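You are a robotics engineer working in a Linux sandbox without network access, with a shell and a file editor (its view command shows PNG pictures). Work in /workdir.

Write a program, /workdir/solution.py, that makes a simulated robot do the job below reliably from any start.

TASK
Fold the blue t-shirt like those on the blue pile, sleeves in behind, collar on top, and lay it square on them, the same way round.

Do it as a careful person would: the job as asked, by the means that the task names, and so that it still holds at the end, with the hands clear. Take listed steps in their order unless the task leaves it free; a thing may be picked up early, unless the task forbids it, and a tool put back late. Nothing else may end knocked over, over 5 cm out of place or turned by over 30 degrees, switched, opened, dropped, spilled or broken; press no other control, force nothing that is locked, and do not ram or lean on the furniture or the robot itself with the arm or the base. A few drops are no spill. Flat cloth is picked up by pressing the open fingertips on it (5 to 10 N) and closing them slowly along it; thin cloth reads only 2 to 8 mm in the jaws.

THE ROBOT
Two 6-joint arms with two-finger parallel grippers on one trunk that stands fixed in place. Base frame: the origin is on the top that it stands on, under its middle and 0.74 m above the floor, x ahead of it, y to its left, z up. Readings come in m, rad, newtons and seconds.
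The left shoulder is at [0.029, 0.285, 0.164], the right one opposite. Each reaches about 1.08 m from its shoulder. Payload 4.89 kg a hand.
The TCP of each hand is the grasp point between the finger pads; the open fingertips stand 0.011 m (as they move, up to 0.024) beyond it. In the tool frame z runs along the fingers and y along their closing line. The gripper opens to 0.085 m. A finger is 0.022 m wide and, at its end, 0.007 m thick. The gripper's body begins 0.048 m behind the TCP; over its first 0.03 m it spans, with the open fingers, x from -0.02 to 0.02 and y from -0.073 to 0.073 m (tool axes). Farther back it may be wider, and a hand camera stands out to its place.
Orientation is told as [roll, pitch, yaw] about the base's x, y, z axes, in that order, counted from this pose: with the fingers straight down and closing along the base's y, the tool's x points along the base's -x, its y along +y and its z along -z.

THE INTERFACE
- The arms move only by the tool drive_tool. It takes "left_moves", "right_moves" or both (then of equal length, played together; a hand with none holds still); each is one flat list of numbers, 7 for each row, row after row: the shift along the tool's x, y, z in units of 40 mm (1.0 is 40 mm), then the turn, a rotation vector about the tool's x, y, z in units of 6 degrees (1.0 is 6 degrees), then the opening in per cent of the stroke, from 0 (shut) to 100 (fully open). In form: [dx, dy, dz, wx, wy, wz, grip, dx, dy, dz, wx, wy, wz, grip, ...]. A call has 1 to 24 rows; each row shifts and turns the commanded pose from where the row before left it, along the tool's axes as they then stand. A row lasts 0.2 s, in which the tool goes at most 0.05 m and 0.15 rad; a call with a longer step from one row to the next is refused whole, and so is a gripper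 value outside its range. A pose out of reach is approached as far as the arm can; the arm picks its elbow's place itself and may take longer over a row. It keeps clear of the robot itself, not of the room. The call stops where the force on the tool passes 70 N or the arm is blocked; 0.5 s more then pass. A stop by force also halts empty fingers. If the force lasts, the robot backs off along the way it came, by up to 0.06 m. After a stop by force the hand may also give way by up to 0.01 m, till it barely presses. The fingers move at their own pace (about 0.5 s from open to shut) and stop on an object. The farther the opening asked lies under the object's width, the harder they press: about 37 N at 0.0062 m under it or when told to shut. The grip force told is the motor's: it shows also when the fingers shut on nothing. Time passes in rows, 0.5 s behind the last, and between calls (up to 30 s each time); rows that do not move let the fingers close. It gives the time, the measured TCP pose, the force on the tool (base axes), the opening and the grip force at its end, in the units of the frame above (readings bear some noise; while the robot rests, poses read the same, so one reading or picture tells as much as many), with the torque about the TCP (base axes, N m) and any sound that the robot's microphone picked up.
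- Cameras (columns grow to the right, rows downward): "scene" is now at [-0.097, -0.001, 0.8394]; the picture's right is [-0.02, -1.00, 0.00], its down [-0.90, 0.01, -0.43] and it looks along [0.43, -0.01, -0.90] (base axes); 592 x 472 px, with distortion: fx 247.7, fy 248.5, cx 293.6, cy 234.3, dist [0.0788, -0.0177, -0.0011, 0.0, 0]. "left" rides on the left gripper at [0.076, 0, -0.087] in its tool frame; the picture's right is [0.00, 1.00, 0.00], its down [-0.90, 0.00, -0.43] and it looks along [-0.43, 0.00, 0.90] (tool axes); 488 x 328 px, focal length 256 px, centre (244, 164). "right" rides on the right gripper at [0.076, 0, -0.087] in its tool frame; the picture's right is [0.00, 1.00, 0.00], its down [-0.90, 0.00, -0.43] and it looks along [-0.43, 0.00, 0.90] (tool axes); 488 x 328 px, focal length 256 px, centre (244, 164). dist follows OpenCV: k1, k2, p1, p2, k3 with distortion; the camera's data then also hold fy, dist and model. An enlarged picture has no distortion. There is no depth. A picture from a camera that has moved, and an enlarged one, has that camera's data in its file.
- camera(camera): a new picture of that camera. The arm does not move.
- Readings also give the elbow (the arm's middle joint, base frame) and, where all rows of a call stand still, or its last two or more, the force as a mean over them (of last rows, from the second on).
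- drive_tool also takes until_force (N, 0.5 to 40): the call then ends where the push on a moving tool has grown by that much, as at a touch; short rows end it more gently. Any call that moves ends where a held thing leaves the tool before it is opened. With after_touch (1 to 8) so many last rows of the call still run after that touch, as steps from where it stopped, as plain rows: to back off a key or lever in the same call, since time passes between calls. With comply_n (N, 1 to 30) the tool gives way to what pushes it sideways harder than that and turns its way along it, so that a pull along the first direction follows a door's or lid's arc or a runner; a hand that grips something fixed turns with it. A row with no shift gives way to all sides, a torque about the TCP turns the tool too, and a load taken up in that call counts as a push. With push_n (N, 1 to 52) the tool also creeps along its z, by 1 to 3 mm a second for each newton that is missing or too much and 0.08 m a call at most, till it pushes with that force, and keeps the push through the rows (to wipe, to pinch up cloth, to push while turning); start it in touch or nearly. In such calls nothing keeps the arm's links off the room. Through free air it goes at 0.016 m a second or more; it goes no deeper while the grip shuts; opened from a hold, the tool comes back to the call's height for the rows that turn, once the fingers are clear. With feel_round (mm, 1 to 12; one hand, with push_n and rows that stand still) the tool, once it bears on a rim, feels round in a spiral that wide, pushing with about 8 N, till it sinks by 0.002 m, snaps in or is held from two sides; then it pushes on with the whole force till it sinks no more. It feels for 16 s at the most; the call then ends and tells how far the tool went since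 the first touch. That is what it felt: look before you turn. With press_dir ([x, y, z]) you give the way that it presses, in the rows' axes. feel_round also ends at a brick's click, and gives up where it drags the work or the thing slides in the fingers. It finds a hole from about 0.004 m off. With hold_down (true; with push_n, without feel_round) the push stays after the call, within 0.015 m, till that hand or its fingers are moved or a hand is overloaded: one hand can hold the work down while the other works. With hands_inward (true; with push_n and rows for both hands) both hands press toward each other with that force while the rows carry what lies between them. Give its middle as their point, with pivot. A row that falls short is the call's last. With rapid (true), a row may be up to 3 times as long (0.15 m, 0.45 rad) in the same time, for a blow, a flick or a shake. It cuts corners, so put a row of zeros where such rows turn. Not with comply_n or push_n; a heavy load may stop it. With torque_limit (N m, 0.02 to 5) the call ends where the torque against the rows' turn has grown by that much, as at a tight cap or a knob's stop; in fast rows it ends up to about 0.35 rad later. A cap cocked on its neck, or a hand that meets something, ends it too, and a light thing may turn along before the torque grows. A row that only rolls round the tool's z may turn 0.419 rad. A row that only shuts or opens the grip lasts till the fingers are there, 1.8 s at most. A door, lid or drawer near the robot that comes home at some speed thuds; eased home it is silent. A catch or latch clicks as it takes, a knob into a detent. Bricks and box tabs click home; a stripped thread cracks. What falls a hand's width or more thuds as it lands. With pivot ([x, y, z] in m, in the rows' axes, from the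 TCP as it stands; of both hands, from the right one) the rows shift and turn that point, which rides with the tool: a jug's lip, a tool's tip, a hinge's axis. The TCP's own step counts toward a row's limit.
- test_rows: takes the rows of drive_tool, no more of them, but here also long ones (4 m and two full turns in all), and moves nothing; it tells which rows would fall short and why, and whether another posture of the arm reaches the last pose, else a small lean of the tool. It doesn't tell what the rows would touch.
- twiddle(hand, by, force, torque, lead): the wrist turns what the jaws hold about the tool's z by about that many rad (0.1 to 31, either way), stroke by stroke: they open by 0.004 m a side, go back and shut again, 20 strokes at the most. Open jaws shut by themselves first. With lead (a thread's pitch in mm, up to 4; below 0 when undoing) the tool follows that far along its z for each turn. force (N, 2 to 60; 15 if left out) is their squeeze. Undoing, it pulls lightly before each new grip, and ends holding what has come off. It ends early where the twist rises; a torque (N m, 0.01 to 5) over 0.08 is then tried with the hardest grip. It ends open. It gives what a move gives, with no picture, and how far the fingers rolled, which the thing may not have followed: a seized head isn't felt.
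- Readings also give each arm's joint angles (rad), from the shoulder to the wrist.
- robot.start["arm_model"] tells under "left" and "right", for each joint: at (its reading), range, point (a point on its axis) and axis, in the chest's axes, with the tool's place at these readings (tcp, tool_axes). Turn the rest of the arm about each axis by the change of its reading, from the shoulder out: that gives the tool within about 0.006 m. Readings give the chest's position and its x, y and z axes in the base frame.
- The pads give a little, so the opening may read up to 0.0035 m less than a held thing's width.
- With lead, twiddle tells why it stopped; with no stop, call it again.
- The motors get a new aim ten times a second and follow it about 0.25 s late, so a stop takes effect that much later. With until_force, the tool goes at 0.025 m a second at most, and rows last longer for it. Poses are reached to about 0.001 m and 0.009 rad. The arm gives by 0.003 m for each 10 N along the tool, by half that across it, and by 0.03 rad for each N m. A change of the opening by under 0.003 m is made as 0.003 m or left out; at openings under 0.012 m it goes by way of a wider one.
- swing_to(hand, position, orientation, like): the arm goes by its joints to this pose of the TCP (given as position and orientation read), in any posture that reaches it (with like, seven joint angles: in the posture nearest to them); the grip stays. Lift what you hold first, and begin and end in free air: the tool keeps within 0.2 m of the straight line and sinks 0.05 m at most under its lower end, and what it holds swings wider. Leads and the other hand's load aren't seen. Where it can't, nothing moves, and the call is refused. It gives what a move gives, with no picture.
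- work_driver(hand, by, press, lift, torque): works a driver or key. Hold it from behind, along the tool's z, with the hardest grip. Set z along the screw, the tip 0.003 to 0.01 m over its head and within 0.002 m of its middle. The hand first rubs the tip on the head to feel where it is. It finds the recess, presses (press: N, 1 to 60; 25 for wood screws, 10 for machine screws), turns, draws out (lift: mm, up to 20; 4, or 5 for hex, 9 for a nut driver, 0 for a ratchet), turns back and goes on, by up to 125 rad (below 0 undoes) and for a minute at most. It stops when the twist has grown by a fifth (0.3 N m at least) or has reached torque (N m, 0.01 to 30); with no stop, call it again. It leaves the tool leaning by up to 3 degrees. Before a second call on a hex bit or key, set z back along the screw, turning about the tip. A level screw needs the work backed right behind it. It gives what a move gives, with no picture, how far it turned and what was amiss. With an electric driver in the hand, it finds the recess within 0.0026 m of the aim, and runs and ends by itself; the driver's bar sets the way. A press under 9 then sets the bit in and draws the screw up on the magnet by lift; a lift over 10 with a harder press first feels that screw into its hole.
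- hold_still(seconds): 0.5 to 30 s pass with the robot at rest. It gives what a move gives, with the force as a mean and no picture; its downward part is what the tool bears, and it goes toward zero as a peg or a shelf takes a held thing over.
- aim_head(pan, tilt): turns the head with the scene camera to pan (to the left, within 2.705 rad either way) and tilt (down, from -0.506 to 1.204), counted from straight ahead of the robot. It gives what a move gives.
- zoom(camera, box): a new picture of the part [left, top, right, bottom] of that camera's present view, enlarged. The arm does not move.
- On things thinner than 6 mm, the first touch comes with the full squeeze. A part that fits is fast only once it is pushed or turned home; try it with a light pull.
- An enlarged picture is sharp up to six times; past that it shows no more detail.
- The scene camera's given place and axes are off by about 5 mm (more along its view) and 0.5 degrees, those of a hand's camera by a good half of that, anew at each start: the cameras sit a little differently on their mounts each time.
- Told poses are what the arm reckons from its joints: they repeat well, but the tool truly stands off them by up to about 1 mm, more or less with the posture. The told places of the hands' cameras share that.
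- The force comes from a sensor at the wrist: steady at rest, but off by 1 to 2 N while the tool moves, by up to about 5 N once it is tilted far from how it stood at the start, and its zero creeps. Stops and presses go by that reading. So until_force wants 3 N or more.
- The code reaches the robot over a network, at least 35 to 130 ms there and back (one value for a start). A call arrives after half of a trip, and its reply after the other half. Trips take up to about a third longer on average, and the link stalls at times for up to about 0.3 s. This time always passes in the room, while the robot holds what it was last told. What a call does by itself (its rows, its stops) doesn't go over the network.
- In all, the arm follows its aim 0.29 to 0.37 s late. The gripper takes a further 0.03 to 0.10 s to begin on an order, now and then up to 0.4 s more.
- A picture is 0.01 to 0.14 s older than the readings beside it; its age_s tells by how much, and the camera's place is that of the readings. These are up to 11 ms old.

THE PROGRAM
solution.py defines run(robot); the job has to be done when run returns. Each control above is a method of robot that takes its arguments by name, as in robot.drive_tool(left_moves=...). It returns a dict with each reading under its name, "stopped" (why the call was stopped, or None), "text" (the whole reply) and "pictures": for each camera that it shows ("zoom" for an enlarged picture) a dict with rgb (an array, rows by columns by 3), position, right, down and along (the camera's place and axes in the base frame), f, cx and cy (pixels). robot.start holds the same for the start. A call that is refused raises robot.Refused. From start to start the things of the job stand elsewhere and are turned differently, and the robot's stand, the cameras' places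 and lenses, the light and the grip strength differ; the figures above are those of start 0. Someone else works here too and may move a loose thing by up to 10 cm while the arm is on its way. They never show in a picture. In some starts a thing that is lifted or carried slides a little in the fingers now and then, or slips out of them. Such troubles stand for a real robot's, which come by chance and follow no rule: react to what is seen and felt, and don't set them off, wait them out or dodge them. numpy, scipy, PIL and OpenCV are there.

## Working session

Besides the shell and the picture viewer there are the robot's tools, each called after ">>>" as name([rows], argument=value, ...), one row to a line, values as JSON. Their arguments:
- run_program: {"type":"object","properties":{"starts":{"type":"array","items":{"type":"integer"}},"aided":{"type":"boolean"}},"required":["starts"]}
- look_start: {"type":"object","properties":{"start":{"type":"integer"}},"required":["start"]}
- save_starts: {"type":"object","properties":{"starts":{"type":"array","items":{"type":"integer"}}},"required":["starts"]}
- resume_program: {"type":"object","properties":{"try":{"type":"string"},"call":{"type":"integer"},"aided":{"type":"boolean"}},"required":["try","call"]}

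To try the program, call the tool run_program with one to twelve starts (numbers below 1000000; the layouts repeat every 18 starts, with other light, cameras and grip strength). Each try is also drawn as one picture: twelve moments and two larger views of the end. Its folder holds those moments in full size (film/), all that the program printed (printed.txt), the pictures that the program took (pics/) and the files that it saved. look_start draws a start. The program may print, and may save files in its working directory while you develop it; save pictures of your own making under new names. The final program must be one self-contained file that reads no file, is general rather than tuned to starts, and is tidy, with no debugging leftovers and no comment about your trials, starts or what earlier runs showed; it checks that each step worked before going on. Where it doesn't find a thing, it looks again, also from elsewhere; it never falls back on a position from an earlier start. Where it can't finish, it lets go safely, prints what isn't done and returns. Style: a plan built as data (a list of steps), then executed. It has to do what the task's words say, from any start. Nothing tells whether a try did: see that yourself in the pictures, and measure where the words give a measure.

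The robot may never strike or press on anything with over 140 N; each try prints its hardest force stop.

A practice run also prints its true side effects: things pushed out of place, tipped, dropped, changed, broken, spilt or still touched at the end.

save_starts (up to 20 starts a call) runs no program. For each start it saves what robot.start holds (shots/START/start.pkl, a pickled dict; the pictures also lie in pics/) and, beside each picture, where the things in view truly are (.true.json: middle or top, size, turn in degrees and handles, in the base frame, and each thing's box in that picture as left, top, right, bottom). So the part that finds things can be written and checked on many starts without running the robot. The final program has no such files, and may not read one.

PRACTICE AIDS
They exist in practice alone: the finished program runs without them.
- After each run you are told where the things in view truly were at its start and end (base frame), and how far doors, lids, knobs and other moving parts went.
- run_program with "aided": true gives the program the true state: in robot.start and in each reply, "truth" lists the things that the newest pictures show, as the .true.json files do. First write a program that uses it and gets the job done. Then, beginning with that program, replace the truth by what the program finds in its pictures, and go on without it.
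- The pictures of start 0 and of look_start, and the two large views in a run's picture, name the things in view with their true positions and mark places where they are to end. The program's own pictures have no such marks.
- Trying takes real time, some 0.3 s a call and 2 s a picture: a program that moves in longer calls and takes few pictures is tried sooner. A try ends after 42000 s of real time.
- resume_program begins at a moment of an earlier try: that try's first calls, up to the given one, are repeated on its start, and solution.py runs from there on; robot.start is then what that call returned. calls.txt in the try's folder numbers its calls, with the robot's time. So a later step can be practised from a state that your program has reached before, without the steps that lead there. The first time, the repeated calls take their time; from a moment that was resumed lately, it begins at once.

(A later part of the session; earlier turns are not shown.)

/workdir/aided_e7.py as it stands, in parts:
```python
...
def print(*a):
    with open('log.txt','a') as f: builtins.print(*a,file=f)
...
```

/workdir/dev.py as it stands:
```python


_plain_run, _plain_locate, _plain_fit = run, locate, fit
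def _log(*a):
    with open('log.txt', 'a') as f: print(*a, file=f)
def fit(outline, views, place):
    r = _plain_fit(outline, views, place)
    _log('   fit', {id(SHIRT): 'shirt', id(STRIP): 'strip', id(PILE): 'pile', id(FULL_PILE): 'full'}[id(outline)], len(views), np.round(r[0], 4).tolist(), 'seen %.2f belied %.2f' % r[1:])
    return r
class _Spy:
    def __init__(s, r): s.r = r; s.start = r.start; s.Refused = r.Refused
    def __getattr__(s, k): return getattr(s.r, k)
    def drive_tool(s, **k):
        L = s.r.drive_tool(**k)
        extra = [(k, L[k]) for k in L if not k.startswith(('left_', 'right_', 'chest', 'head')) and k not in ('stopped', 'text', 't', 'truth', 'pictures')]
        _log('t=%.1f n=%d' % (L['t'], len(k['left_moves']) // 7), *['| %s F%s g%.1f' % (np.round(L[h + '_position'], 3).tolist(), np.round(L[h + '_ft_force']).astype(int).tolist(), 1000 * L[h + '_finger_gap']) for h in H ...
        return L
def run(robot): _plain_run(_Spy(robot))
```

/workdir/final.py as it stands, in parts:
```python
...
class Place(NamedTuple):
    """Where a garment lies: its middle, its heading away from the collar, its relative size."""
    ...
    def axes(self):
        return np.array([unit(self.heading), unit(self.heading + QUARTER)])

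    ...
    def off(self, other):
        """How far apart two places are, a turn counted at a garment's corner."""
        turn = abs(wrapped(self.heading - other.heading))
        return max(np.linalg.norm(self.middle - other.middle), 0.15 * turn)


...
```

```bash
cd /workdir && ls runs/011_start1009/pics && cat runs/011_start1009/log.txt | cut -c1-200; grep -h EXTRA runs/011*/log.txt | cut -c1-300; python ev.py 011 left 1009 1010 1011 1013 1016 1018 1020 1021 1022 1023 1024 1025
```

```text
000_left.json
000_left.png
000_right.json
000_right.png
000_scene.json
000_scene.png
003_scene.json
003_scene.png
005_left.json
005_left.png
008_left.json
008_left.png
009_right.json
009_right.png
010_scene.json
010_scene.png
015_scene.json
015_scene.png
022_left.json
022_left.png
023_right.json
023_right.png
026_left.json
026_left.png
027_right.json
027_right.png
028_scene.json
028_scene.png
034_scene.json
034_scene.png
041_left.json
041_left.png
t=3.2 n=12 | [0.47, 0.17, 0.244] F[1, 0, 0] g85.1 | [0.47, -0.229, 0.245] F[1, 0, -1] g85.1 EXTRA [("left joints allow a turn about the tool's z of", [1.745, -4.363]), ("right joints allow a turn abou
   fit shirt 1 [0.3302, 0.038, -0.0006, 0.9978, 0.998] seen 0.97 belied 0.00
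   fit pile 1 [0.3196, 0.4572, 0.3235, 0.9861, 0.9976] seen 0.82 belied 0.00
t=7.8 n=9 | [0.348, 0.473, 0.241] F[1, 0, 0] g85.1 | [0.47, -0.151, 0.244] F[0, -1, 0] g85.1 EXTRA [("left joints allow a turn about the tool's z of", [2.094, -3.84]), ("right joints allow a turn abou
   fit pile 1 [0.3176, 0.4643, 0.3468, 0.953, 0.9702] seen 1.00 belied 0.00
   fit pile 1 [0.3196, 0.4572, 0.3224, 0.9853, 0.9978] seen 0.84 belied 0.00
t=11.7 n=12 | [0.194, 0.088, 0.172] F[0, 0, 0] g30.8 | [0.528, 0.091, 0.174] F[0, -1, 0] g30.8 EXTRA [("left joints allow a turn about the tool's z of", [3.84, -2.094]), ("right joints allow a turn ab
   fit shirt 3 [0.3286, 0.044, 0.0048, 1.002, 0.9812] seen 1.00 belied 0.00
t=13.8 n=5 | [0.129, 0.134, 0.029] F[0, 0, 0] g30.8 | [0.528, 0.136, 0.028] F[0, 0, 0] g30.8 EXTRA [("left joints allow a turn about the tool's z of", [3.84, -2.094]), ("right joints allow a turn abou
t=21.1 n=7 | [0.129, 0.134, 0.026] F[0, -1, 6] g4.3 | [0.529, 0.136, 0.026] F[-1, -1, 8] g3.6 EXTRA [("left joints allow a turn about the tool's z of", [3.84, -2.094]), ("right joints allow a turn abo
t=25.5 n=18 | [0.566, 0.182, 0.39] F[0, -1, 0] g4.0 | [0.564, -0.224, 0.39] F[1, 1, -1] g3.6 EXTRA [("left joints allow a turn about the tool's z of", [1.571, -4.363]), ("right joints allow a turn abo
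   fit pile 1 [0.3212, 0.4583, 0.3093, 0.9834, 1.0012] seen 0.35 belied 0.01
t=28.4 n=10 | [0.322, 0.184, 0.202] F[0, -1, 0] g4.0 | [0.324, -0.222, 0.2] F[1, 1, 0] g3.6 EXTRA [("left joints allow a turn about the tool's z of", [1.745, -4.189]), ("right joints allow a turn abou
t=31.5 n=12 | [0.537, 0.181, 0.036] F[0, -1, 0] g3.6 | [0.538, -0.223, 0.037] F[-1, 0, 1] g3.2 EXTRA [("left joints allow a turn about the tool's z of", [1.571, -4.363]), ("right joints allow a turn a
t=33.3 n=5 | [0.568, 0.183, 0.095] F[0, 1, 1] g25.6 | [0.568, -0.222, 0.094] F[0, 0, 0] g25.2 EXTRA [("left joints allow a turn about the tool's z of", [1.571, -4.363]), ("right joints allow a turn ab
t=35.0 n=5 | [0.471, 0.17, 0.244] F[0, 0, 0] g85.1 | [0.469, -0.23, 0.244] F[1, -1, 0] g85.1 EXTRA [("left joints allow a turn about the tool's z of", [1.745, -4.363]), ("right joints allow a turn abo
   fit strip 2 [0.4454, -0.0193, -1.573, 0.9996, 0.9906] seen 1.00 belied 0.00
t=40.2 n=12 | [0.488, -0.019, 0.143] F[0, 0, 1] g59.2 | [0.396, -0.02, 0.144] F[1, -1, 0] g58.9 EXTRA [("left joints allow a turn about the tool's z of", [0.349, -5.585]), ("right joints allow a turn 
   fit strip 3 [0.4455, -0.0176, -1.5854, 0.9493, 1.0045] seen 1.00 belied 0.00
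t=41.9 n=3 | [0.487, -0.02, 0.033] F[0, 0, 0] g59.2 | [0.398, -0.019, 0.034] F[1, 0, 0] g58.9 EXTRA [("left joints allow a turn about the tool's z of", [0.349, -5.585]), ("right joints allow a turn ab
t=50.6 n=9 | [0.487, -0.02, 0.029] F[-1, 0, 8] g6.8 | [0.401, -0.019, 0.029] F[1, 1, 9] g6.5 EXTRA [("left joints allow a turn about the tool's z of", [0.349, -5.585]), ("right joints allow a turn abo
t=52.5 n=6 | [0.489, -0.019, 0.259] F[-1, 0, 0] g6.8 | [0.394, -0.019, 0.258] F[2, -1, 0] g5.6 EXTRA [("left joints allow a turn about the tool's z of", [0.349, -5.585]), ("right joints allow a turn a
t=55.2 n=9 | [0.407, 0.26, 0.324] F[-1, -1, 0] g6.8 | [0.368, 0.175, 0.321] F[1, 0, -1] g5.2 EXTRA [("left joints allow a turn about the tool's z of", [1.047, -4.887]), ("right joints allow a turn abo
   fit pile 1 [0.3202, 0.4574, 0.3208, 0.978, 0.9913] seen 0.72 belied 0.00
t=57.9 n=9 | [0.245, 0.483, 0.286] F[1, -2, 1] g6.5 | [0.273, 0.393, 0.283] F[0, 0, 0] g5.2 EXTRA [("left joints allow a turn about the tool's z of", [1.047, -4.887]), ("right joints allow a turn abou
t=60.9 n=11 | [0.407, 0.542, 0.078] F[1, -2, 2] g6.5 | [0.434, 0.449, 0.078] F[-2, 0, 2] g5.2 EXTRA [("left joints allow a turn about the tool's z of", [1.222, -4.887]), ("right joints allow a turn ab
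t=63.1 n=7 | [0.452, 0.572, 0.192] F[1, 0, 1] g29.5 | [0.471, 0.411, 0.19] F[0, 0, -2] g30.4 EXTRA [("left joints allow a turn about the tool's z of", [1.222, -4.887]), ("right joints allow a turn abo
t=66.5 n=13 | [0.346, 0.48, 0.243] F[0, 0, 0] g85.1 | [0.47, -0.15, 0.243] F[0, 1, 0] g85.1 EXTRA [("left joints allow a turn about the tool's z of", [2.094, -3.84]), ("right joints allow a turn about
   fit full 1 [0.3233, 0.4713, 0.3059, 0.9716, 1.0503] seen 1.00 belied 0.00
t=3.2 n=12 | [0.47, 0.17, 0.244] F[1, 0, 0] g85.1 | [0.47, -0.229, 0.245] F[1, 0, -1] g85.1 EXTRA [("left joints allow a turn about the tool's z of", [1.745, -4.363]), ("right joints allow a turn about the tool's z of", [4.363, -1.571])]
t=7.8 n=9 | [0.348, 0.473, 0.241] F[1, 0, 0] g85.1 | [0.47, -0.151, 0.244] F[0, -1, 0] g85.1 EXTRA [("left joints allow a turn about the tool's z of", [2.094, -3.84]), ("right joints allow a turn about the tool's z of", [4.189, -1.745])]
t=11.7 n=12 | [0.194, 0.088, 0.172] F[0, 0, 0] g30.8 | [0.528, 0.091, 0.174] F[0, -1, 0] g30.8 EXTRA [("left joints allow a turn about the tool's z of", [3.84, -2.094]), ("right joints allow a turn about the tool's z of", [5.411, -0.524])]
t=13.8 n=5 | [0.129, 0.134, 0.029] F[0, 0, 0] g30.8 | [0.528, 0.136, 0.028] F[0, 0, 0] g30.8 EXTRA [("left joints allow a turn about the tool's z of", [3.84, -2.094]), ("right joints allow a turn about the tool's z of", [5.411, -0.524])]
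t=21.1 n=7 | [0.129, 0.134, 0.026] F[0, -1, 6] g4.3 | [0.529, 0.136, 0.026] F[-1, -1, 8] g3.6 EXTRA [("left joints allow a turn about the tool's z of", [3.84, -2.094]), ("right joints allow a turn about the tool's z of", [5.411, -0.524])]
t=25.5 n=18 | [0.566, 0.182, 0.39] F[0, -1, 0] g4.0 | [0.564, -0.224, 0.39] F[1, 1, -1] g3.6 EXTRA [("left joints allow a turn about the tool's z of", [1.571, -4.363]), ("right joints allow a turn about the tool's z of", [4.363, -1.571])]
t=28.4 n=10 | [0.322, 0.184, 0.202] F[0, -1, 0] g4.0 | [0.324, -0.222, 0.2] F[1, 1, 0] g3.6 EXTRA [("left joints allow a turn about the tool's z of", [1.745, -4.189]), ("right joints allow a turn about the tool's z of", [4.363, -1.571])]
t=31.5 n=12 | [0.537, 0.181, 0.036] F[0, -1, 0] g3.6 | [0.538, -0.223, 0.037] F[-1, 0, 1] g3.2 EXTRA [("left joints allow a turn about the tool's z of", [1.571, -4.363]), ("right joints allow a turn about the tool's z of", [4.538, -1.571])]
t=33.3 n=5 | [0.568, 0.183, 0.095] F[0, 1, 1] g25.6 | [0.568, -0.222, 0.094] F[0, 0, 0] g25.2 EXTRA [("left joints allow a turn about the tool's z of", [1.571, -4.363]), ("right joints allow a turn about the tool's z of", [4.538, -1.571])]
t=35.0 n=5 | [0.471, 0.17, 0.244] F[0, 0, 0] g85.1 | [0.469, -0.23, 0.244] F[1, -1, 0] g85.1 EXTRA [("left joints allow a turn about the tool's z of", [1.745, -4.363]), ("right joints allow a turn about the tool's z of", [4.363, -1.571])]
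t=40.2 n=12 | [0.488, -0.019, 0.143] F[0, 0, 1] g59.2 | [0.396, -0.02, 0.144] F[1, -1, 0] g58.9 EXTRA [("left joints allow a turn about the tool's z of", [0.349, -5.585]), ("right joints allow a turn about the tool's z of", [2.269, -3.665])]
t=41.9 n=3 | [0.487, -0.02, 0.033] F[0, 0, 0] g59.2 | [0.398, -0.019, 0.034] F[1, 0, 0] g58.9 EXTRA [("left joints allow a turn about the tool's z of", [0.349, -5.585]), ("right joints allow a turn about the tool's z of", [2.269, -3.665])]
t=50.6 n=9 | [0.487, -0.02, 0.029] F[-1, 0, 8] g6.8 | [0.401, -0.019, 0.029] F[1, 1, 9] g6.5 EXTRA [("left joints allow a turn about the tool's z of", [0.349, -5.585]), ("right joints allow a turn about the tool's z of", [2.269, -3.665])]
t=52.5 n=6 | [0.489, -0.019, 0.259] F[-1, 0, 0] g6.8 | [0.394, -0.019, 0.258] F[2, -1, 0] g5.6 EXTRA [("left joints allow a turn about the tool's z of", [0.349, -5.585]), ("right joints allow a turn about the tool's z of", [2.269, -3.665])]
t=55.2 n=9 | [0.407, 0.26, 0.324] F[-1, -1, 0] g6.8 | [0.368, 0.175, 0.321] F[1, 0, -1] g5.2 EXTRA [("left joints allow a turn about the tool's z of", [1.047, -4.887]), ("right joints allow a turn about the tool's z of", [3.316, -2.618])]
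t=57.9 n=9 | [0.245, 0.483, 0.286] F[1, -2, 1] g6.5 | [0.273, 0.393, 0.283] F[0, 0, 0] g5.2 EXTRA [("left joints allow a turn about the tool's z of", [1.047, -4.887]), ("right joints allow a turn about the tool's z of", [3.84, -2.094])]
t=60.9 n=11 | [0.407, 0.542, 0.078] F[1, -2, 2] g6.5 | [0.434, 0.449, 0.078] F[-2, 0, 2] g5.2 EXTRA [("left joints allow a turn about the tool's z of", [1.222, -4.887]), ("right joints allow a turn about the tool's z of", [4.014, -2.094])]
t=63.1 n=7 | [0.452, 0.572, 0.192] F[1, 0, 1] g29.5 | [0.471, 0.411, 0.19] F[0, 0, -2] g30.4 EXTRA [("left joints allow a turn about the tool's z of", [1.222, -4.887]), ("right joints allow a turn about the tool's z of", [4.014, -1.92])]
t=66.5 n=13 | [0.346, 0.48, 0.243] F[0, 0, 0] g85.1 | [0.47, -0.15, 0.243] F[0, 1, 0] g85.1 EXTRA [("left joints allow a turn about the tool's z of", [2.094, -3.84]), ("right joints allow a turn about the tool's z of", [4.189, -1.745])]
t=3.1 n=12 | [0.47, 0.17, 0.245] F[0, 0, 0] g85.2 | [0.47, -0.23, 0.244] F[0, 1, 0] g85.2 EXTRA [("left joints allow a turn about the tool's z of", [1.745, -4.363]), ("right joints allow a turn about the tool's z of", [4.363, -1.571])]
t=7.8 n=9 | [0.443, 0.417, 0.242] F[0, -1, 0] g85.2 | [0.47, -0.15, 0.244] F[0, 0, 0] g85.2 EXTRA [("left joints allow a turn about the tool's z of", [2.269, -3.665]), ("right joints allow a turn about the tool's z of", [4.189, -1.745])]
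t=11.5 n=12 | [0.2, 0.02, 0.173] F[0, 0, 0] g30.8 | [0.544, 0.016, 0.174] F[0, 0, 0] g30.0 EXTRA [("left joints allow a turn about the tool's z of", [3.84, -2.094]), ("right joints allow a turn about the tool's z of", [5.585, -0.349])]
t=14.0 n=5 | [0.13, 0.036, 0.029] F[0, 0, 1] g30.8 | [0.523, 0.029, 0.028] F[0, 0, 1] g30.4 EXTRA [("left joints allow a turn about the tool's z of", [3.84, -2.094]), ("right joints allow a turn about the tool's z of", [5.585, -0.349])]
t=21.1 n=7 | [0.129, 0.035, 0.028] F[1, 0, 3] g4.0 | [0.524, 0.03, 0.026] F[-1, 0, 7] g4.8 EXTRA [("left joints allow a turn about the tool's z of", [3.84, -2.094]), ("right joints allow a turn about the tool's z of", [5.585, -0.349])]
t=25.5 n=18 | [0.565, 0.178, 0.39] F[0, -1, 0] g4.0 | [0.566, -0.223, 0.39] F[0, 2, 0] g4.4 EXTRA [("left joints allow a turn about the tool's z of", [1.745, -4.189]), ("right joints allow a turn about the tool's z of", [4.363, -1.571])]
t=28.5 n=10 | [0.32, 0.178, 0.202] F[1, -2, 0] g4.0 | [0.324, -0.222, 0.201] F[0, 1, 0] g4.4 EXTRA [("left joints allow a turn about the tool's z of", [1.92, -4.014]), ("right joints allow a turn about the tool's z of", [4.363, -1.571])]
t=31.7 n=12 | [0.538, 0.177, 0.035] F[0, -1, 0] g3.6 | [0.538, -0.223, 0.036] F[-1, 2, 1] g4.4 EXTRA [("left joints allow a turn about the tool's z of", [1.571, -4.363]), ("right joints allow a turn about the tool's z of", [4.538, -1.571])]
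t=33.4 n=5 | [0.567, 0.164, 0.093] F[0, 0, 0] g25.6 | [0.568, -0.222, 0.095] F[-1, 1, 1] g25.6 EXTRA [("left joints allow a turn about the tool's z of", [1.571, -4.363]), ("right joints allow a turn about the tool's z of", [4.538, -1.571])]
t=35.3 n=5 | [0.47, 0.17, 0.244] F[0, 0, 0] g85.2 | [0.471, -0.231, 0.245] F[0, 0, 0] g85.2 EXTRA [("left joints allow a turn about the tool's z of", [1.745, -4.363]), ("right joints allow a turn about the tool's z of", [4.363, -1.571])]
t=40.6 n=12 | [0.496, -0.019, 0.143] F[0, 0, 0] g58.8 | [0.405, -0.02, 0.144] F[1, -1, 0] g58.4 EXTRA [("left joints allow a turn about the tool's z of", [0.349, -5.585]), ("right joints allow a turn about the tool's z of", [2.269, -3.665])]
t=42.4 n=3 | [0.496, -0.02, 0.033] F[0, 0, 1] g58.8 | [0.405, -0.019, 0.034] F[0, -1, 0] g58.4 EXTRA [("left joints allow a turn about the tool's z of", [0.349, -5.585]), ("right joints allow a turn about the tool's z of", [2.269, -3.665])]
t=51.6 n=9 | [0.496, -0.02, 0.029] F[1, 1, 8] g7.6 | [0.409, -0.019, 0.029] F[2, -2, 9] g8.0 EXTRA [("left joints allow a turn about the tool's z of", [0.349, -5.585]), ("right joints allow a turn about the tool's z of", [2.269, -3.665])]
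t=53.5 n=6 | [0.5, -0.02, 0.259] F[-2, 0, -1] g6.4 | [0.403, -0.019, 0.257] F[2, -1, -1] g7.2 EXTRA [("left joints allow a turn about the tool's z of", [0.349, -5.585]), ("right joints allow a turn about the tool's z of", [2.269, -3.665])]
t=56.1 n=9 | [0.454, 0.23, 0.323] F[0, -1, 0] g6.4 | [0.408, 0.145, 0.32] F[0, -1, 0] g6.8 EXTRA [("left joints allow a turn about the tool's z of", [1.047, -4.887]), ("right joints allow a turn about the tool's z of", [3.316, -2.618])]
t=59.0 n=9 | [0.329, 0.431, 0.286] F[0, -1, 0] g6.4 | [0.349, 0.339, 0.283] F[-1, 1, 2] g6.8 EXTRA [("left joints allow a turn about the tool's z of", [1.222, -4.712]), ("right joints allow a turn about the tool's z of", [4.014, -2.094])]
t=62.2 n=11 | [0.498, 0.473, 0.078] F[-1, 0, 1] g6.4 | [0.515, 0.376, 0.078] F[-2, 0, 3] g6.8 EXTRA [("left joints allow a turn about the tool's z of", [1.222, -4.712]), ("right joints allow a turn about the tool's z of", [4.014, -2.094])]
t=64.4 n=7 | [0.542, 0.496, 0.192] F[0, 0, 0] g29.2 | [0.552, 0.337, 0.188] F[0, -1, 1] g30.0 EXTRA [("left joints allow a turn about the tool's z of", [1.222, -4.712]), ("right joints allow a turn about the tool's z of", [4.014, -1.92])]
t=68.4 n=12 | [0.427, 0.42, 0.242] F[1, 0, 0] g85.2 | [0.471, -0.15, 0.246] F[0, 0, 0] g85.2 EXTRA [("left joints allow a turn about the tool's z of", [2.269, -3.665]), ("right joints allow a turn about the tool's z of", [4.189, -1.745])]
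t=3.1 n=12 | [0.47, 0.17, 0.244] F[0, 0, -1] g85.1 | [0.47, -0.23, 0.244] F[0, -1, 1] g85.1 EXTRA [("left joints allow a turn about the tool's z of", [1.745, -4.363]), ("right joints allow a turn about the tool's z of", [4.363, -1.571])]
t=8.0 n=9 | [0.334, 0.376, 0.241] F[0, 1, 0] g85.1 | [0.47, -0.15, 0.244] F[-1, 0, 0] g85.1 EXTRA [("left joints allow a turn about the tool's z of", [2.443, -3.665]), ("right joints allow a turn about the tool's z of", [4.189, -1.745])]
t=11.9 n=13 | [0.165, 0.002, 0.169] F[0, 0, 1] g30.4 | [0.492, 0.041, 0.175] F[-1, -1, 1] g30.8 EXTRA [("left joints allow a turn about the tool's z of", [3.84, -2.094]), ("right joints allow a turn about the tool's z of", [5.76, -0.349])]
t=13.8 n=4 | [0.104, 0.014, 0.031] F[0, 1, 1] g30.4 | [0.489, 0.067, 0.028] F[-1, 0, 1] g30.8 EXTRA [("left joints allow a turn about the tool's z of", [3.84, -2.094]), ("right joints allow a turn about the tool's z of", [5.585, -0.349])]
< truncated lines 105-228 >
...ol's z of", [2.269, -3.665])]
t=55.1 n=7 | [0.469, 0.217, 0.322] F[-1, -1, -1] g6.8 | [0.404, 0.148, 0.32] F[0, 1, -2] g6.8 EXTRA [("left joints allow a turn about the tool's z of", [0.873, -5.061]), ("right joints allow a turn about the tool's z of", [2.967, -2.967])]
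t=57.6 n=8 | [0.363, 0.454, 0.286] F[0, -2, -1] g6.8 | [0.34, 0.362, 0.282] F[-1, 1, -2] g6.5 EXTRA [("left joints allow a turn about the tool's z of", [1.047, -4.887]), ("right joints allow a turn about the tool's z of", [3.316, -2.793])]
t=60.6 n=11 | [0.532, 0.42, 0.077] F[0, -1, -1] g6.8 | [0.511, 0.329, 0.076] F[-1, 1, 1] g6.8 EXTRA [("left joints allow a turn about the tool's z of", [1.047, -4.887]), ("right joints allow a turn about the tool's z of", [3.491, -2.443])]
t=62.8 n=7 | [0.584, 0.421, 0.192] F[0, -1, -1] g29.6 | [0.552, 0.289, 0.187] F[-1, 0, -1] g29.6 EXTRA [("left joints allow a turn about the tool's z of", [1.047, -4.887]), ("right joints allow a turn about the tool's z of", [3.665, -2.269])]
t=65.9 n=12 | [0.442, 0.416, 0.241] F[0, 0, -1] g84.8 | [0.468, -0.149, 0.243] F[0, 0, 0] g85.3 EXTRA [("left joints allow a turn about the tool's z of", [2.269, -3.665]), ("right joints allow a turn about the tool's z of", [4.189, -1.745])]
t=3.1 n=12 | [0.47, 0.17, 0.243] F[0, 0, 0] g85.2 | [0.47, -0.23, 0.244] F[0, -1, 0] g85.2 EXTRA [("left joints allow a turn about the tool's z of", [1.745, -4.363]), ("right joints allow a turn about the tool's z of", [4.363, -1.571])]
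t=7.8 n=9 | [0.38, 0.401, 0.242] F[1, -2, 0] g85.2 | [0.47, -0.149, 0.244] F[0, -1, 0] g85.2 EXTRA [("left joints allow a turn about the tool's z of", [2.269, -3.665]), ("right joints allow a turn about the tool's z of", [4.189, -1.745])]
t=11.3 n=12 | [0.161, 0.036, 0.17] F[0, -1, 0] g29.9 | [0.491, 0.041, 0.174] F[0, 0, 1] g30.4 EXTRA [("left joints allow a turn about the tool's z of", [3.84, -2.094]), ("right joints allow a turn about the tool's z of", [5.585, -0.349])]
t=13.2 n=4 | [0.098, 0.052, 0.031] F[0, -1, 0] g29.9 | [0.49, 0.06, 0.028] F[0, -1, 1] g30.4 EXTRA [("left joints allow a turn about the tool's z of", [3.84, -2.094]), ("right joints allow a turn about the tool's z of", [5.585, -0.524])]
t=21.5 n=7 | [0.096, 0.051, 0.028] F[2, -1, 7] g3.6 | [0.49, 0.061, 0.026] F[1, -1, 7] g4.4 EXTRA [("left joints allow a turn about the tool's z of", [3.84, -2.094]), ("right joints allow a turn about the tool's z of", [5.585, -0.524])]
t=25.8 n=18 | [0.567, 0.174, 0.389] F[1, -3, -2] g3.6 | [0.566, -0.225, 0.391] F[0, 1, -1] g4.4 EXTRA [("left joints allow a turn about the tool's z of", [1.745, -4.189]), ("right joints allow a turn about the tool's z of", [4.363, -1.571])]
t=28.9 n=11 | [0.321, 0.175, 0.2] F[1, -2, 0] g3.6 | [0.324, -0.224, 0.201] F[0, 0, 0] g4.4 EXTRA [("left joints allow a turn about the tool's z of", [2.094, -3.84]), ("right joints allow a turn about the tool's z of", [4.363, -1.571])]
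t=31.9 n=12 | [0.537, 0.174, 0.035] F[1, -2, 1] g3.6 | [0.538, -0.224, 0.037] F[0, 0, 0] g4.4 EXTRA [("left joints allow a turn about the tool's z of", [1.745, -4.189]), ("right joints allow a turn about the tool's z of", [4.538, -1.571])]
t=33.8 n=5 | [0.565, 0.149, 0.088] F[1, -3, 0] g25.7 | [0.568, -0.224, 0.094] F[0, 0, 0] g25.2 EXTRA [("left joints allow a turn about the tool's z of", [1.745, -4.189]), ("right joints allow a turn about the tool's z of", [4.538, -1.571])]
t=36.2 n=5 | [0.471, 0.17, 0.244] F[0, 0, 0] g85.2 | [0.47, -0.229, 0.244] F[0, 0, 0] g85.2 EXTRA [("left joints allow a turn about the tool's z of", [1.745, -4.363]), ("right joints allow a turn about the tool's z of", [4.363, -1.571])]
t=41.3 n=12 | [0.493, -0.021, 0.144] F[0, 0, 0] g59.2 | [0.402, -0.021, 0.145] F[0, 0, 1] g59.2 EXTRA [("left joints allow a turn about the tool's z of", [0.349, -5.585]), ("right joints allow a turn about the tool's z of", [2.269, -3.665])]
t=43.8 n=3 | [0.492, -0.021, 0.034] F[0, -1, 0] g59.2 | [0.402, -0.022, 0.035] F[0, 0, 2] g58.8 EXTRA [("left joints allow a turn about the tool's z of", [0.349, -5.585]), ("right joints allow a turn about the tool's z of", [2.269, -3.665])]
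t=52.1 n=9 | [0.492, -0.021, 0.028] F[1, -1, 8] g7.1 | [0.406, -0.021, 0.03] F[-1, -1, 9] g6.5 EXTRA [("left joints allow a turn about the tool's z of", [0.349, -5.585]), ("right joints allow a turn about the tool's z of", [2.269, -3.665])]
t=54.0 n=6 | [0.495, -0.022, 0.259] F[-3, -1, 0] g6.8 | [0.398, -0.022, 0.258] F[4, 0, 0] g6.0 EXTRA [("left joints allow a turn about the tool's z of", [0.349, -5.585]), ("right joints allow a turn about the tool's z of", [2.269, -3.665])]
t=56.6 n=10 | [0.424, 0.224, 0.322] F[-1, -3, 0] g6.8 | [0.388, 0.136, 0.32] F[1, 1, 1] g6.0 EXTRA [("left joints allow a turn about the tool's z of", [1.222, -4.887]), ("right joints allow a turn about the tool's z of", [3.491, -2.618])]
t=60.1 n=9 | [0.277, 0.403, 0.286] F[0, -3, 0] g6.8 | [0.313, 0.316, 0.284] F[-1, 1, 0] g6.0 EXTRA [("left joints allow a turn about the tool's z of", [1.396, -4.712]), ("right joints allow a turn about the tool's z of", [4.189, -1.92])]
t=63.3 n=12 | [0.433, 0.474, 0.077] F[0, -3, 0] g6.8 | [0.468, 0.382, 0.078] F[-3, 0, 4] g5.6 EXTRA [("left joints allow a turn about the tool's z of", [1.222, -4.712]), ("right joints allow a turn about the tool's z of", [4.189, -1.92])]
t=66.7 n=7 | [0.475, 0.506, 0.192] F[-1, -1, 0] g29.6 | [0.512, 0.35, 0.186] F[0, 0, 0] g29.2 EXTRA [("left joints allow a turn about the tool's z of", [1.222, -4.712]), ("right joints allow a turn about the tool's z of", [4.189, -1.745])]
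t=70.6 n=12 | [0.378, 0.405, 0.242] F[1, -2, 0] g84.8 | [0.471, -0.149, 0.246] F[0, 0, 0] g85.2 EXTRA [("left joints allow a turn about the tool's z of", [2.269, -3.665]), ("right joints allow a turn about the tool's z of", [4.189, -1.745])]
t=3.0 n=12 | [0.47, 0.17, 0.244] F[0, 1, 0] g85.1 | [0.47, -0.23, 0.244] F[0, 0, 0] g85.1 EXTRA [("left joints allow a turn about the tool's z of", [1.745, -4.363]), ("right joints allow a turn about the tool's z of", [4.363, -1.571])]
t=7.5 n=9 | [0.346, 0.416, 0.242] F[-1, 0, 0] g85.1 | [0.47, -0.15, 0.244] F[0, 0, -1] g85.1 EXTRA [("left joints allow a turn about the tool's z of", [2.269, -3.665]), ("right joints allow a turn about the tool's z of", [4.189, -1.745])]
t=11.2 n=12 | [0.176, 0.045, 0.173] F[1, 0, 0] g30.7 | [0.515, 0.046, 0.173] F[0, 0, 0] g30.4 EXTRA [("left joints allow a turn about the tool's z of", [3.84, -2.094]), ("right joints allow a turn about the tool's z of", [5.585, -0.349])]
t=13.2 n=4 | [0.123, 0.066, 0.028] F[0, 0, 1] g30.7 | [0.518, 0.069, 0.028] F[0, 0, 0] g30.4 EXTRA [("left joints allow a turn about the tool's z of", [4.014, -1.92]), ("right joints allow a turn about the tool's z of", [5.585, -0.524])]
t=20.6 n=7 | [0.124, 0.065, 0.027] F[0, 0, 6] g3.6 | [0.518, 0.069, 0.027] F[-2, 0, 7] g4.3 EXTRA [("left joints allow a turn about the tool's z of", [4.014, -1.92]), ("right joints allow a turn about the tool's z of", [5.585, -0.524])]
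t=24.9 n=18 | [0.565, 0.179, 0.391] F[0, 0, -1] g3.6 | [0.566, -0.219, 0.39] F[-1, 1, -1] g4.3 EXTRA [("left joints allow a turn about the tool's z of", [1.571, -4.363]), ("right joints allow a turn about the tool's z of", [4.363, -1.571])]
t=27.9 n=11 | [0.321, 0.18, 0.202] F[0, -1, 0] g3.6 | [0.323, -0.22, 0.202] F[0, 1, 0] g4.3 EXTRA [("left joints allow a turn about the tool's z of", [1.745, -4.189]), ("right joints allow a turn about the tool's z of", [4.363, -1.571])]
t=31.0 n=12 | [0.538, 0.18, 0.036] F[-1, -1, 0] g3.6 | [0.538, -0.221, 0.036] F[0, 0, 0] g4.3 EXTRA [("left joints allow a turn about the tool's z of", [1.571, -4.363]), ("right joints allow a turn about the tool's z of", [4.538, -1.571])]
t=32.6 n=5 | [0.567, 0.181, 0.094] F[-1, 0, 1] g25.7 | [0.567, -0.22, 0.094] F[0, 0, -1] g25.1 EXTRA [("left joints allow a turn about the tool's z of", [1.571, -4.363]), ("right joints allow a turn about the tool's z of", [4.538, -1.571])]
t=34.9 n=4 | [0.471, 0.169, 0.244] F[0, 0, 0] g85.1 | [0.471, -0.23, 0.244] F[-1, 0, -1] g85.1 EXTRA [("left joints allow a turn about the tool's z of", [1.745, -4.363]), ("right joints allow a turn about the tool's z of", [4.363, -1.571])]
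t=40.7 n=12 | [0.493, -0.022, 0.143] F[0, 0, 0] g59.1 | [0.402, -0.023, 0.144] F[-1, 1, 0] g61.1 EXTRA [("left joints allow a turn about the tool's z of", [0.349, -5.585]), ("right joints allow a turn about the tool's z of", [2.269, -3.665])]
t=42.3 n=3 | [0.492, -0.022, 0.033] F[0, -1, 1] g59.1 | [0.402, -0.022, 0.033] F[0, 1, 0] g61.1 EXTRA [("left joints allow a turn about the tool's z of", [0.349, -5.585]), ("right joints allow a turn about the tool's z of", [2.269, -3.665])]
t=50.7 n=9 | [0.491, -0.023, 0.029] F[-1, 1, 8] g7.3 | [0.405, -0.021, 0.03] F[-2, -1, 8] g6.9 EXTRA [("left joints allow a turn about the tool's z of", [0.349, -5.585]), ("right joints allow a turn about the tool's z of", [2.269, -3.665])]
t=52.6 n=6 | [0.496, -0.022, 0.259] F[-2, 0, -1] g6.9 | [0.399, -0.024, 0.257] F[0, 1, -2] g6.3 EXTRA [("left joints allow a turn about the tool's z of", [0.349, -5.585]), ("right joints allow a turn about the tool's z of", [2.269, -3.665])]
t=54.7 n=7 | [0.426, 0.216, 0.322] F[-1, -2, 0] g6.3 | [0.359, 0.147, 0.32] F[-1, 2, -1] g6.3 EXTRA [("left joints allow a turn about the tool's z of", [0.873, -5.061]), ("right joints allow a turn about the tool's z of", [2.967, -3.142])]
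t=57.4 n=8 | [0.277, 0.451, 0.286] F[-1, -2, 0] g6.3 | [0.254, 0.36, 0.282] F[-1, 0, -1] g5.9 EXTRA [("left joints allow a turn about the tool's z of", [1.047, -5.061]), ("right joints allow a turn about the tool's z of", [3.142, -2.967])]
t=60.4 n=12 | [0.445, 0.415, 0.076] F[-1, -1, 2] g6.3 | [0.426, 0.326, 0.077] F[-2, 0, 0] g5.9 EXTRA [("left joints allow a turn about the tool's z of", [1.047, -4.887]), ("right joints allow a turn about the tool's z of", [3.491, -2.443])]
t=62.5 n=7 | [0.497, 0.417, 0.193] F[-1, -1, 0] g29.0 | [0.464, 0.284, 0.186] F[-1, 1, -1] g30.0 EXTRA [("left joints allow a turn about the tool's z of", [1.047, -4.887]), ("right joints allow a turn about the tool's z of", [3.491, -2.443])]
t=65.6 n=12 | [0.355, 0.413, 0.242] F[-1, -1, 0] g85.1 | [0.471, -0.15, 0.245] F[-1, 1, -1] g84.8 EXTRA [("left joints allow a turn about the tool's z of", [2.269, -3.665]), ("right joints allow a turn about the tool's z of", [4.189, -1.745])]
t=3.1 n=12 | [0.469, 0.171, 0.244] F[0, 1, 0] g85.3 | [0.47, -0.23, 0.244] F[0, 0, 0] g85.3 EXTRA [("left joints allow a turn about the tool's z of", [1.745, -4.363]), ("right joints allow a turn about the tool's z of", [4.363, -1.571])]
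t=7.9 n=9 | [0.388, 0.404, 0.243] F[1, 0, 0] g85.3 | [0.47, -0.15, 0.245] F[-1, 0, 0] g85.3 EXTRA [("left joints allow a turn about the tool's z of", [2.269, -3.665]), ("right joints allow a turn about the tool's z of", [4.189, -1.745])]
t=11.6 n=12 | [0.189, 0.017, 0.173] F[1, 0, 0] g30.3 | [0.527, 0.016, 0.174] F[-1, 0, 0] g31.3 EXTRA [("left joints allow a turn about the tool's z of", [3.84, -2.094]), ("right joints allow a turn about the tool's z of", [5.585, -0.349])]
t=13.6 n=4 | [0.128, 0.025, 0.03] F[1, 1, 0] g30.3 | [0.511, 0.025, 0.028] F[-1, 0, 0] g31.3 EXTRA [("left joints allow a turn about the tool's z of", [3.84, -2.094]), ("right joints allow a turn about the tool's z of", [5.585, -0.349])]
t=21.4 n=7 | [0.127, 0.024, 0.028] F[1, 1, 7] g4.1 | [0.511, 0.025, 0.026] F[-3, 0, 7] g4.8 EXTRA [("left joints allow a turn about the tool's z of", [3.84, -2.094]), ("right joints allow a turn about the tool's z of", [5.585, -0.349])]
t=25.7 n=18 | [0.566, 0.172, 0.391] F[0, 0, 0] g2.4 | [0.566, -0.219, 0.39] F[0, 1, -1] g4.4 EXTRA [("left joints allow a turn about the tool's z of", [1.745, -4.189]), ("right joints allow a turn about the tool's z of", [4.363, -1.571])]
t=28.8 n=11 | [0.321, 0.171, 0.199] F[1, -1, 0] g2.4 | [0.322, -0.22, 0.203] F[0, 1, 0] g4.4 EXTRA [("left joints allow a turn about the tool's z of", [1.92, -4.014]), ("right joints allow a turn about the tool's z of", [4.363, -1.571])]
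t=31.9 n=12 | [0.537, 0.171, 0.036] F[0, -1, 0] g2.0 | [0.537, -0.219, 0.036] F[0, 1, -1] g4.1 EXTRA [("left joints allow a turn about the tool's z of", [1.745, -4.363]), ("right joints allow a turn about the tool's z of", [4.538, -1.571])]
t=33.7 n=5 | [0.567, 0.152, 0.091] F[0, 0, 0] g25.2 | [0.568, -0.218, 0.094] F[0, 0, -2] g25.2 EXTRA [("left joints allow a turn about the tool's z of", [1.745, -4.363]), ("right joints allow a turn about the tool's z of", [4.538, -1.571])]
t=35.5 n=5 | [0.47, 0.17, 0.243] F[1, 1, 0] g85.3 | [0.469, -0.231, 0.243] F[0, 1, 0] g84.7 EXTRA [("left joints allow a turn about the tool's z of", [1.745, -4.363]), ("right joints allow a turn about the tool's z of", [4.363, -1.571])]
t=40.8 n=12 | [0.489, -0.024, 0.143] F[0, 1, 0] g58.5 | [0.4, -0.024, 0.144] F[-1, 0, 1] g59.8 EXTRA [("left joints allow a turn about the tool's z of", [0.349, -5.585]), ("right joints allow a turn about the tool's z of", [2.269, -3.665])]
t=42.5 n=3 | [0.49, -0.024, 0.033] F[0, 0, 0] g58.5 | [0.399, -0.025, 0.035] F[-1, 1, 1] g59.8 EXTRA [("left joints allow a turn about the tool's z of", [0.349, -5.585]), ("right joints allow a turn about the tool's z of", [2.269, -3.665])]
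t=51.8 n=9 | [0.49, -0.024, 0.029] F[-1, 2, 8] g7.1 | [0.402, -0.024, 0.03] F[0, 0, 9] g7.1 EXTRA [("left joints allow a turn about the tool's z of", [0.349, -5.585]), ("right joints allow a turn about the tool's z of", [2.269, -3.665])]
t=53.9 n=6 | [0.491, -0.023, 0.259] F[0, 0, -1] g6.8 | [0.397, -0.024, 0.257] F[0, 0, 0] g6.8 EXTRA [("left joints allow a turn about the tool's z of", [0.349, -5.585]), ("right joints allow a turn about the tool's z of", [2.269, -3.665])]
t=56.4 n=9 | [0.428, 0.219, 0.323] F[0, -1, 0] g6.8 | [0.384, 0.134, 0.321] F[-1, 2, -1] g6.5 EXTRA [("left joints allow a turn about the tool's z of", [1.047, -4.887]), ("right joints allow a turn about the tool's z of", [3.316, -2.618])]
t=59.1 n=9 | [0.283, 0.41, 0.285] F[2, -1, 0] g6.8 | [0.305, 0.319, 0.282] F[0, 1, -2] g6.1 EXTRA [("left joints allow a turn about the tool's z of", [1.222, -4.712]), ("right joints allow a turn about the tool's z of", [4.014, -2.094])]
t=62.1 n=11 | [0.45, 0.458, 0.078] F[1, 0, 0] g6.8 | [0.472, 0.366, 0.077] F[-1, 1, 0] g6.5 EXTRA [("left joints allow a turn about the tool's z of", [1.222, -4.712]), ("right joints allow a turn about the tool's z of", [4.014, -1.92])]
t=64.3 n=7 | [0.493, 0.484, 0.192] F[1, 0, 0] g29.6 | [0.517, 0.336, 0.188] F[0, 1, -2] g30.3 EXTRA [("left joints allow a turn about the tool's z of", [1.222, -4.712]), ("right joints allow a turn about the tool's z of", [4.014, -1.92])]
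t=67.3 n=11 | [0.382, 0.402, 0.242] F[1, 0, 0] g85.3 | [0.47, -0.15, 0.244] F[-1, 1, 0] g84.7 EXTRA [("left joints allow a turn about the tool's z of", [2.269, -3.665]), ("right joints allow a turn about the tool's z of", [4.189, -1.745])]
```

View /workdir/my/m.png

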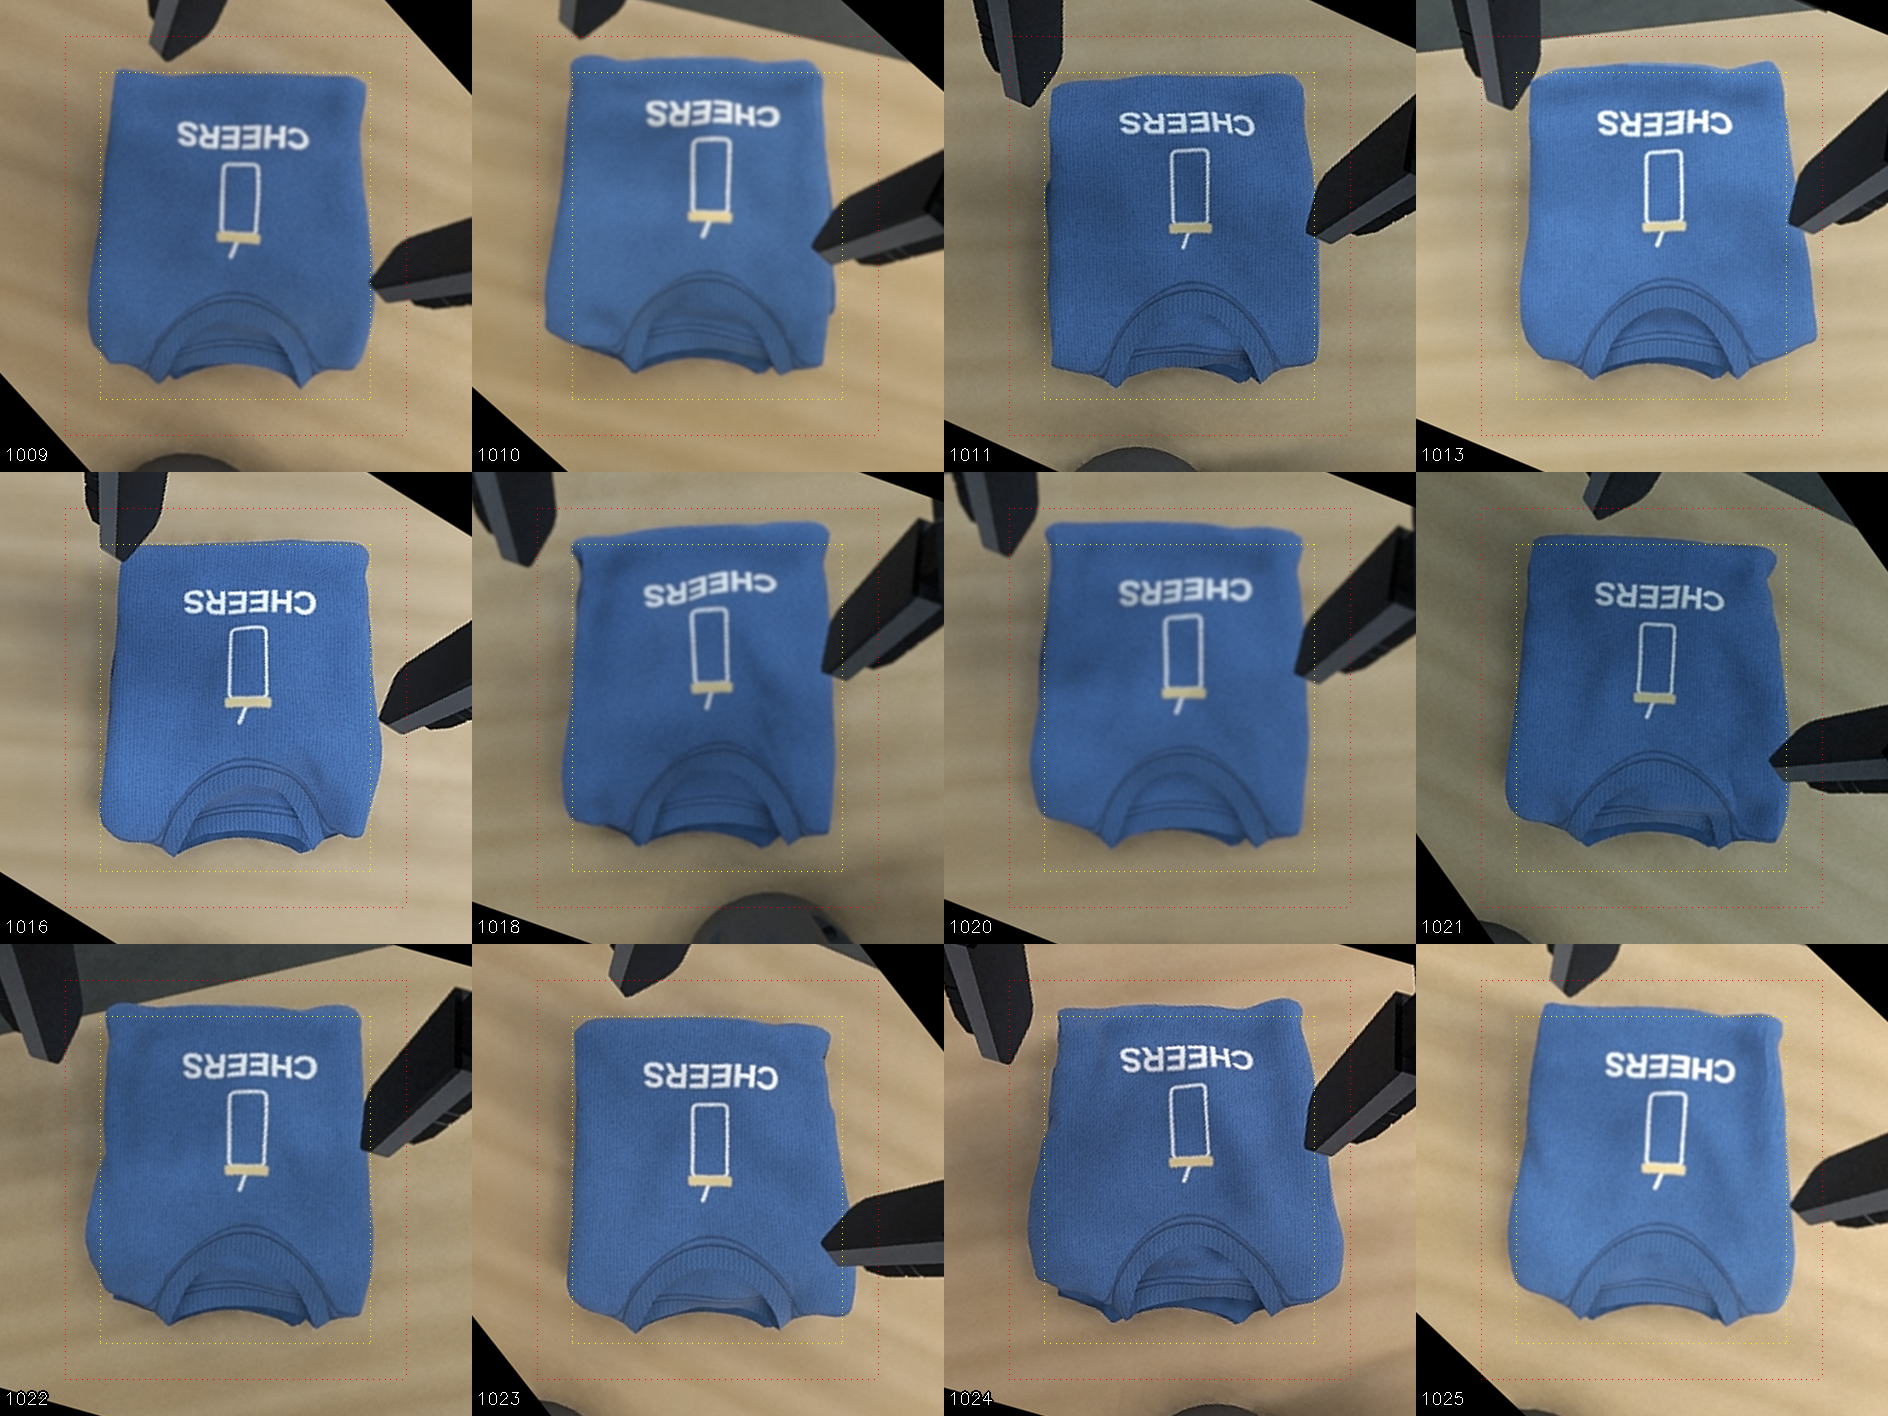

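```bash
cd /workdir && sed -i "s/('left_', 'right_', 'chest', 'head'))/('left_', 'right_', 'chest', 'head', 'left joints', 'right joints'))/" dev.py && sed -i -E "s/ EXTRA \[\(\"left joints allow[^)]*\), \(\"right joints allow[^)]*\)\]//" runs/011*/log.txt && grep -H EXTRA runs/011*/log.txt | cut -c1-400
cat > an11.py <<'E'
import sys,re,ast,json,numpy as np
import final as S
run=sys.argv[1]
for i in map(int,sys.argv[2:]):
    th=json.load(open(f'shots/{i%18}/pics/000_scene.true.json'))['things']; P=[t for t in th if 'yaw' in t and t['centre'][2]>0.02][0]; pl=S.Place(*P['centre'][:2],np.radians(P['yaw']-90))
    L=open(f'runs/{run}_start{i}/log.txt').read(); F=[(m[0],S.Place(*ast.literal_eval(m[1])),m[2]) for m in re.findall(r'fit (\w+) \d (\[.*?\]) (.*)',L)]
    def e(p): d=(p.middle-pl.middle)@pl.axes().T; return '%5.1f %5.1f %4.1f° L%.2f W%.2f'%(*(1000*d),np.degrees(p.heading-pl.heading),p.length,p.width)
    piles=[f for f in F if f[0]=='pile']; st=[f for f in F if f[0]=='strip'][0][1]; g=re.findall(r'g([\d.]+) \|.*g([\d.]+)',L)
    print(i,'pile',e(piles[1][1]),'| carry off %.1f %s'%(1000*piles[-1][1].off(piles[2][1]),piles[-1][2][:9]),'| full',e(F[-1][1]),'| strip x%.3f %4.1f° W%.2f'%(st.x,np.degrees(st.heading)+90,st.width),*['/'.join(g[k]) for k in(4,7,12,16)])
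E
python an11.py 011 1009 1010 1011 1013 1016 1018 1020 1021 1022 1023 1024 1025
python - <<'E'
import cv2,numpy as np
ims=[cv2.imread(f'/workdir/runs/011_start{i}/film.png')[600:1000] for i in (1010,1013,1024,1018)]
cv2.imwrite('/workdir/my/m.png',np.vstack(ims))
E
```

```text
1009 pile   0.6  -3.1  0.9° L0.95 W0.97 | carry off 0.6 seen 0.72 | full   8.3   1.7 -1.5° L0.97 W1.05 | strip x0.445 -0.1° W0.99 4.3/3.6 3.6/3.2 6.8/6.5 6.5/5.2
1010 pile   6.1   5.3  0.4° L0.96 W0.98 | carry off 1.0 seen 0.90 | full  16.4   9.8 -1.8° L1.00 W1.06 | strip x0.453  0.0° W0.99 4.0/4.8 3.6/4.4 7.6/8.0 6.4/6.8
1011 pile   0.2  -0.6  1.0° L0.96 W0.98 | carry off 0.9 seen 0.67 | full   6.6  -1.3  2.0° L0.97 W1.04 | strip x0.450  0.1° W0.99 3.6/4.0 3.2/3.6 6.8/7.6 6.1/6.8
1013 pile   2.3  -3.5  0.9° L0.95 W0.97 | carry off 1.7 seen 0.77 | full  13.2  -8.3  2.2° L0.98 W1.06 | strip x0.449  0.6° W1.00 4.5/4.5 3.9/3.9 6.4/5.9 5.3/5.6
1016 pile   0.7  -4.5  1.2° L0.96 W0.98 | carry off 0.9 seen 0.82 | full   9.3  -4.2 -0.4° L0.99 W1.03 | strip x0.448  1.2° W0.99 3.8/4.8 3.5/4.5 8.3/8.0 7.7/7.0
1018 pile   6.1   2.3  0.5° L0.96 W0.98 | carry off 0.8 seen 0.53 | full  17.6   4.2 -0.0° L1.02 W1.02 | strip x0.450 -0.6° W1.01 3.4/3.4 3.4/3.4 6.8/7.2 6.5/6.5
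1020 pile   7.0   2.5  0.1° L0.96 W0.98 | carry off 0.8 seen 0.78 | full  18.9   4.8 -1.5° L1.02 W1.04 | strip x0.451 -1.0° W1.01 4.4/3.7 3.7/3.7 6.8/8.2 6.5/6.5
1021 pile   2.9  -1.0  0.2° L0.95 W0.96 | carry off 0.9 seen 0.92 | full  12.6   1.2 -2.3° L0.97 W1.04 | strip x0.450  0.3° W0.99 4.5/4.8 4.0/4.5 8.3/7.7 7.2/6.7
1022 pile   3.1   0.8  0.9° L0.97 W0.99 | carry off 0.7 seen 0.68 | full  12.3   0.7 -0.1° L1.01 W1.05 | strip x0.452  0.5° W0.99 4.7/5.2 2.9/4.4 7.3/7.3 6.8/6.8
1023 pile   0.1   0.8  0.7° L0.97 W0.99 | carry off 0.9 seen 0.95 | full   6.9   1.3  0.7° L0.98 W1.04 | strip x0.450  0.4° W1.00 3.6/4.4 3.6/4.4 7.1/6.5 6.8/5.6
1024 pile   3.9   0.3  0.5° L0.97 W0.98 | carry off 1.1 seen 0.62 | full  14.9  -5.6  1.9° L1.00 W1.11 | strip x0.450 -0.1° W1.01 3.6/4.3 3.6/4.3 7.3/6.9 6.3/5.9
1025 pile   3.6  -3.7  0.7° L0.96 W0.97 | carry off 0.6 seen 0.90 | full  12.9  -2.6 -2.0° L0.98 W1.04 | strip x0.447 -0.4° W0.99 4.1/4.8 2.0/4.1 7.1/7.1 6.8/6.5
```

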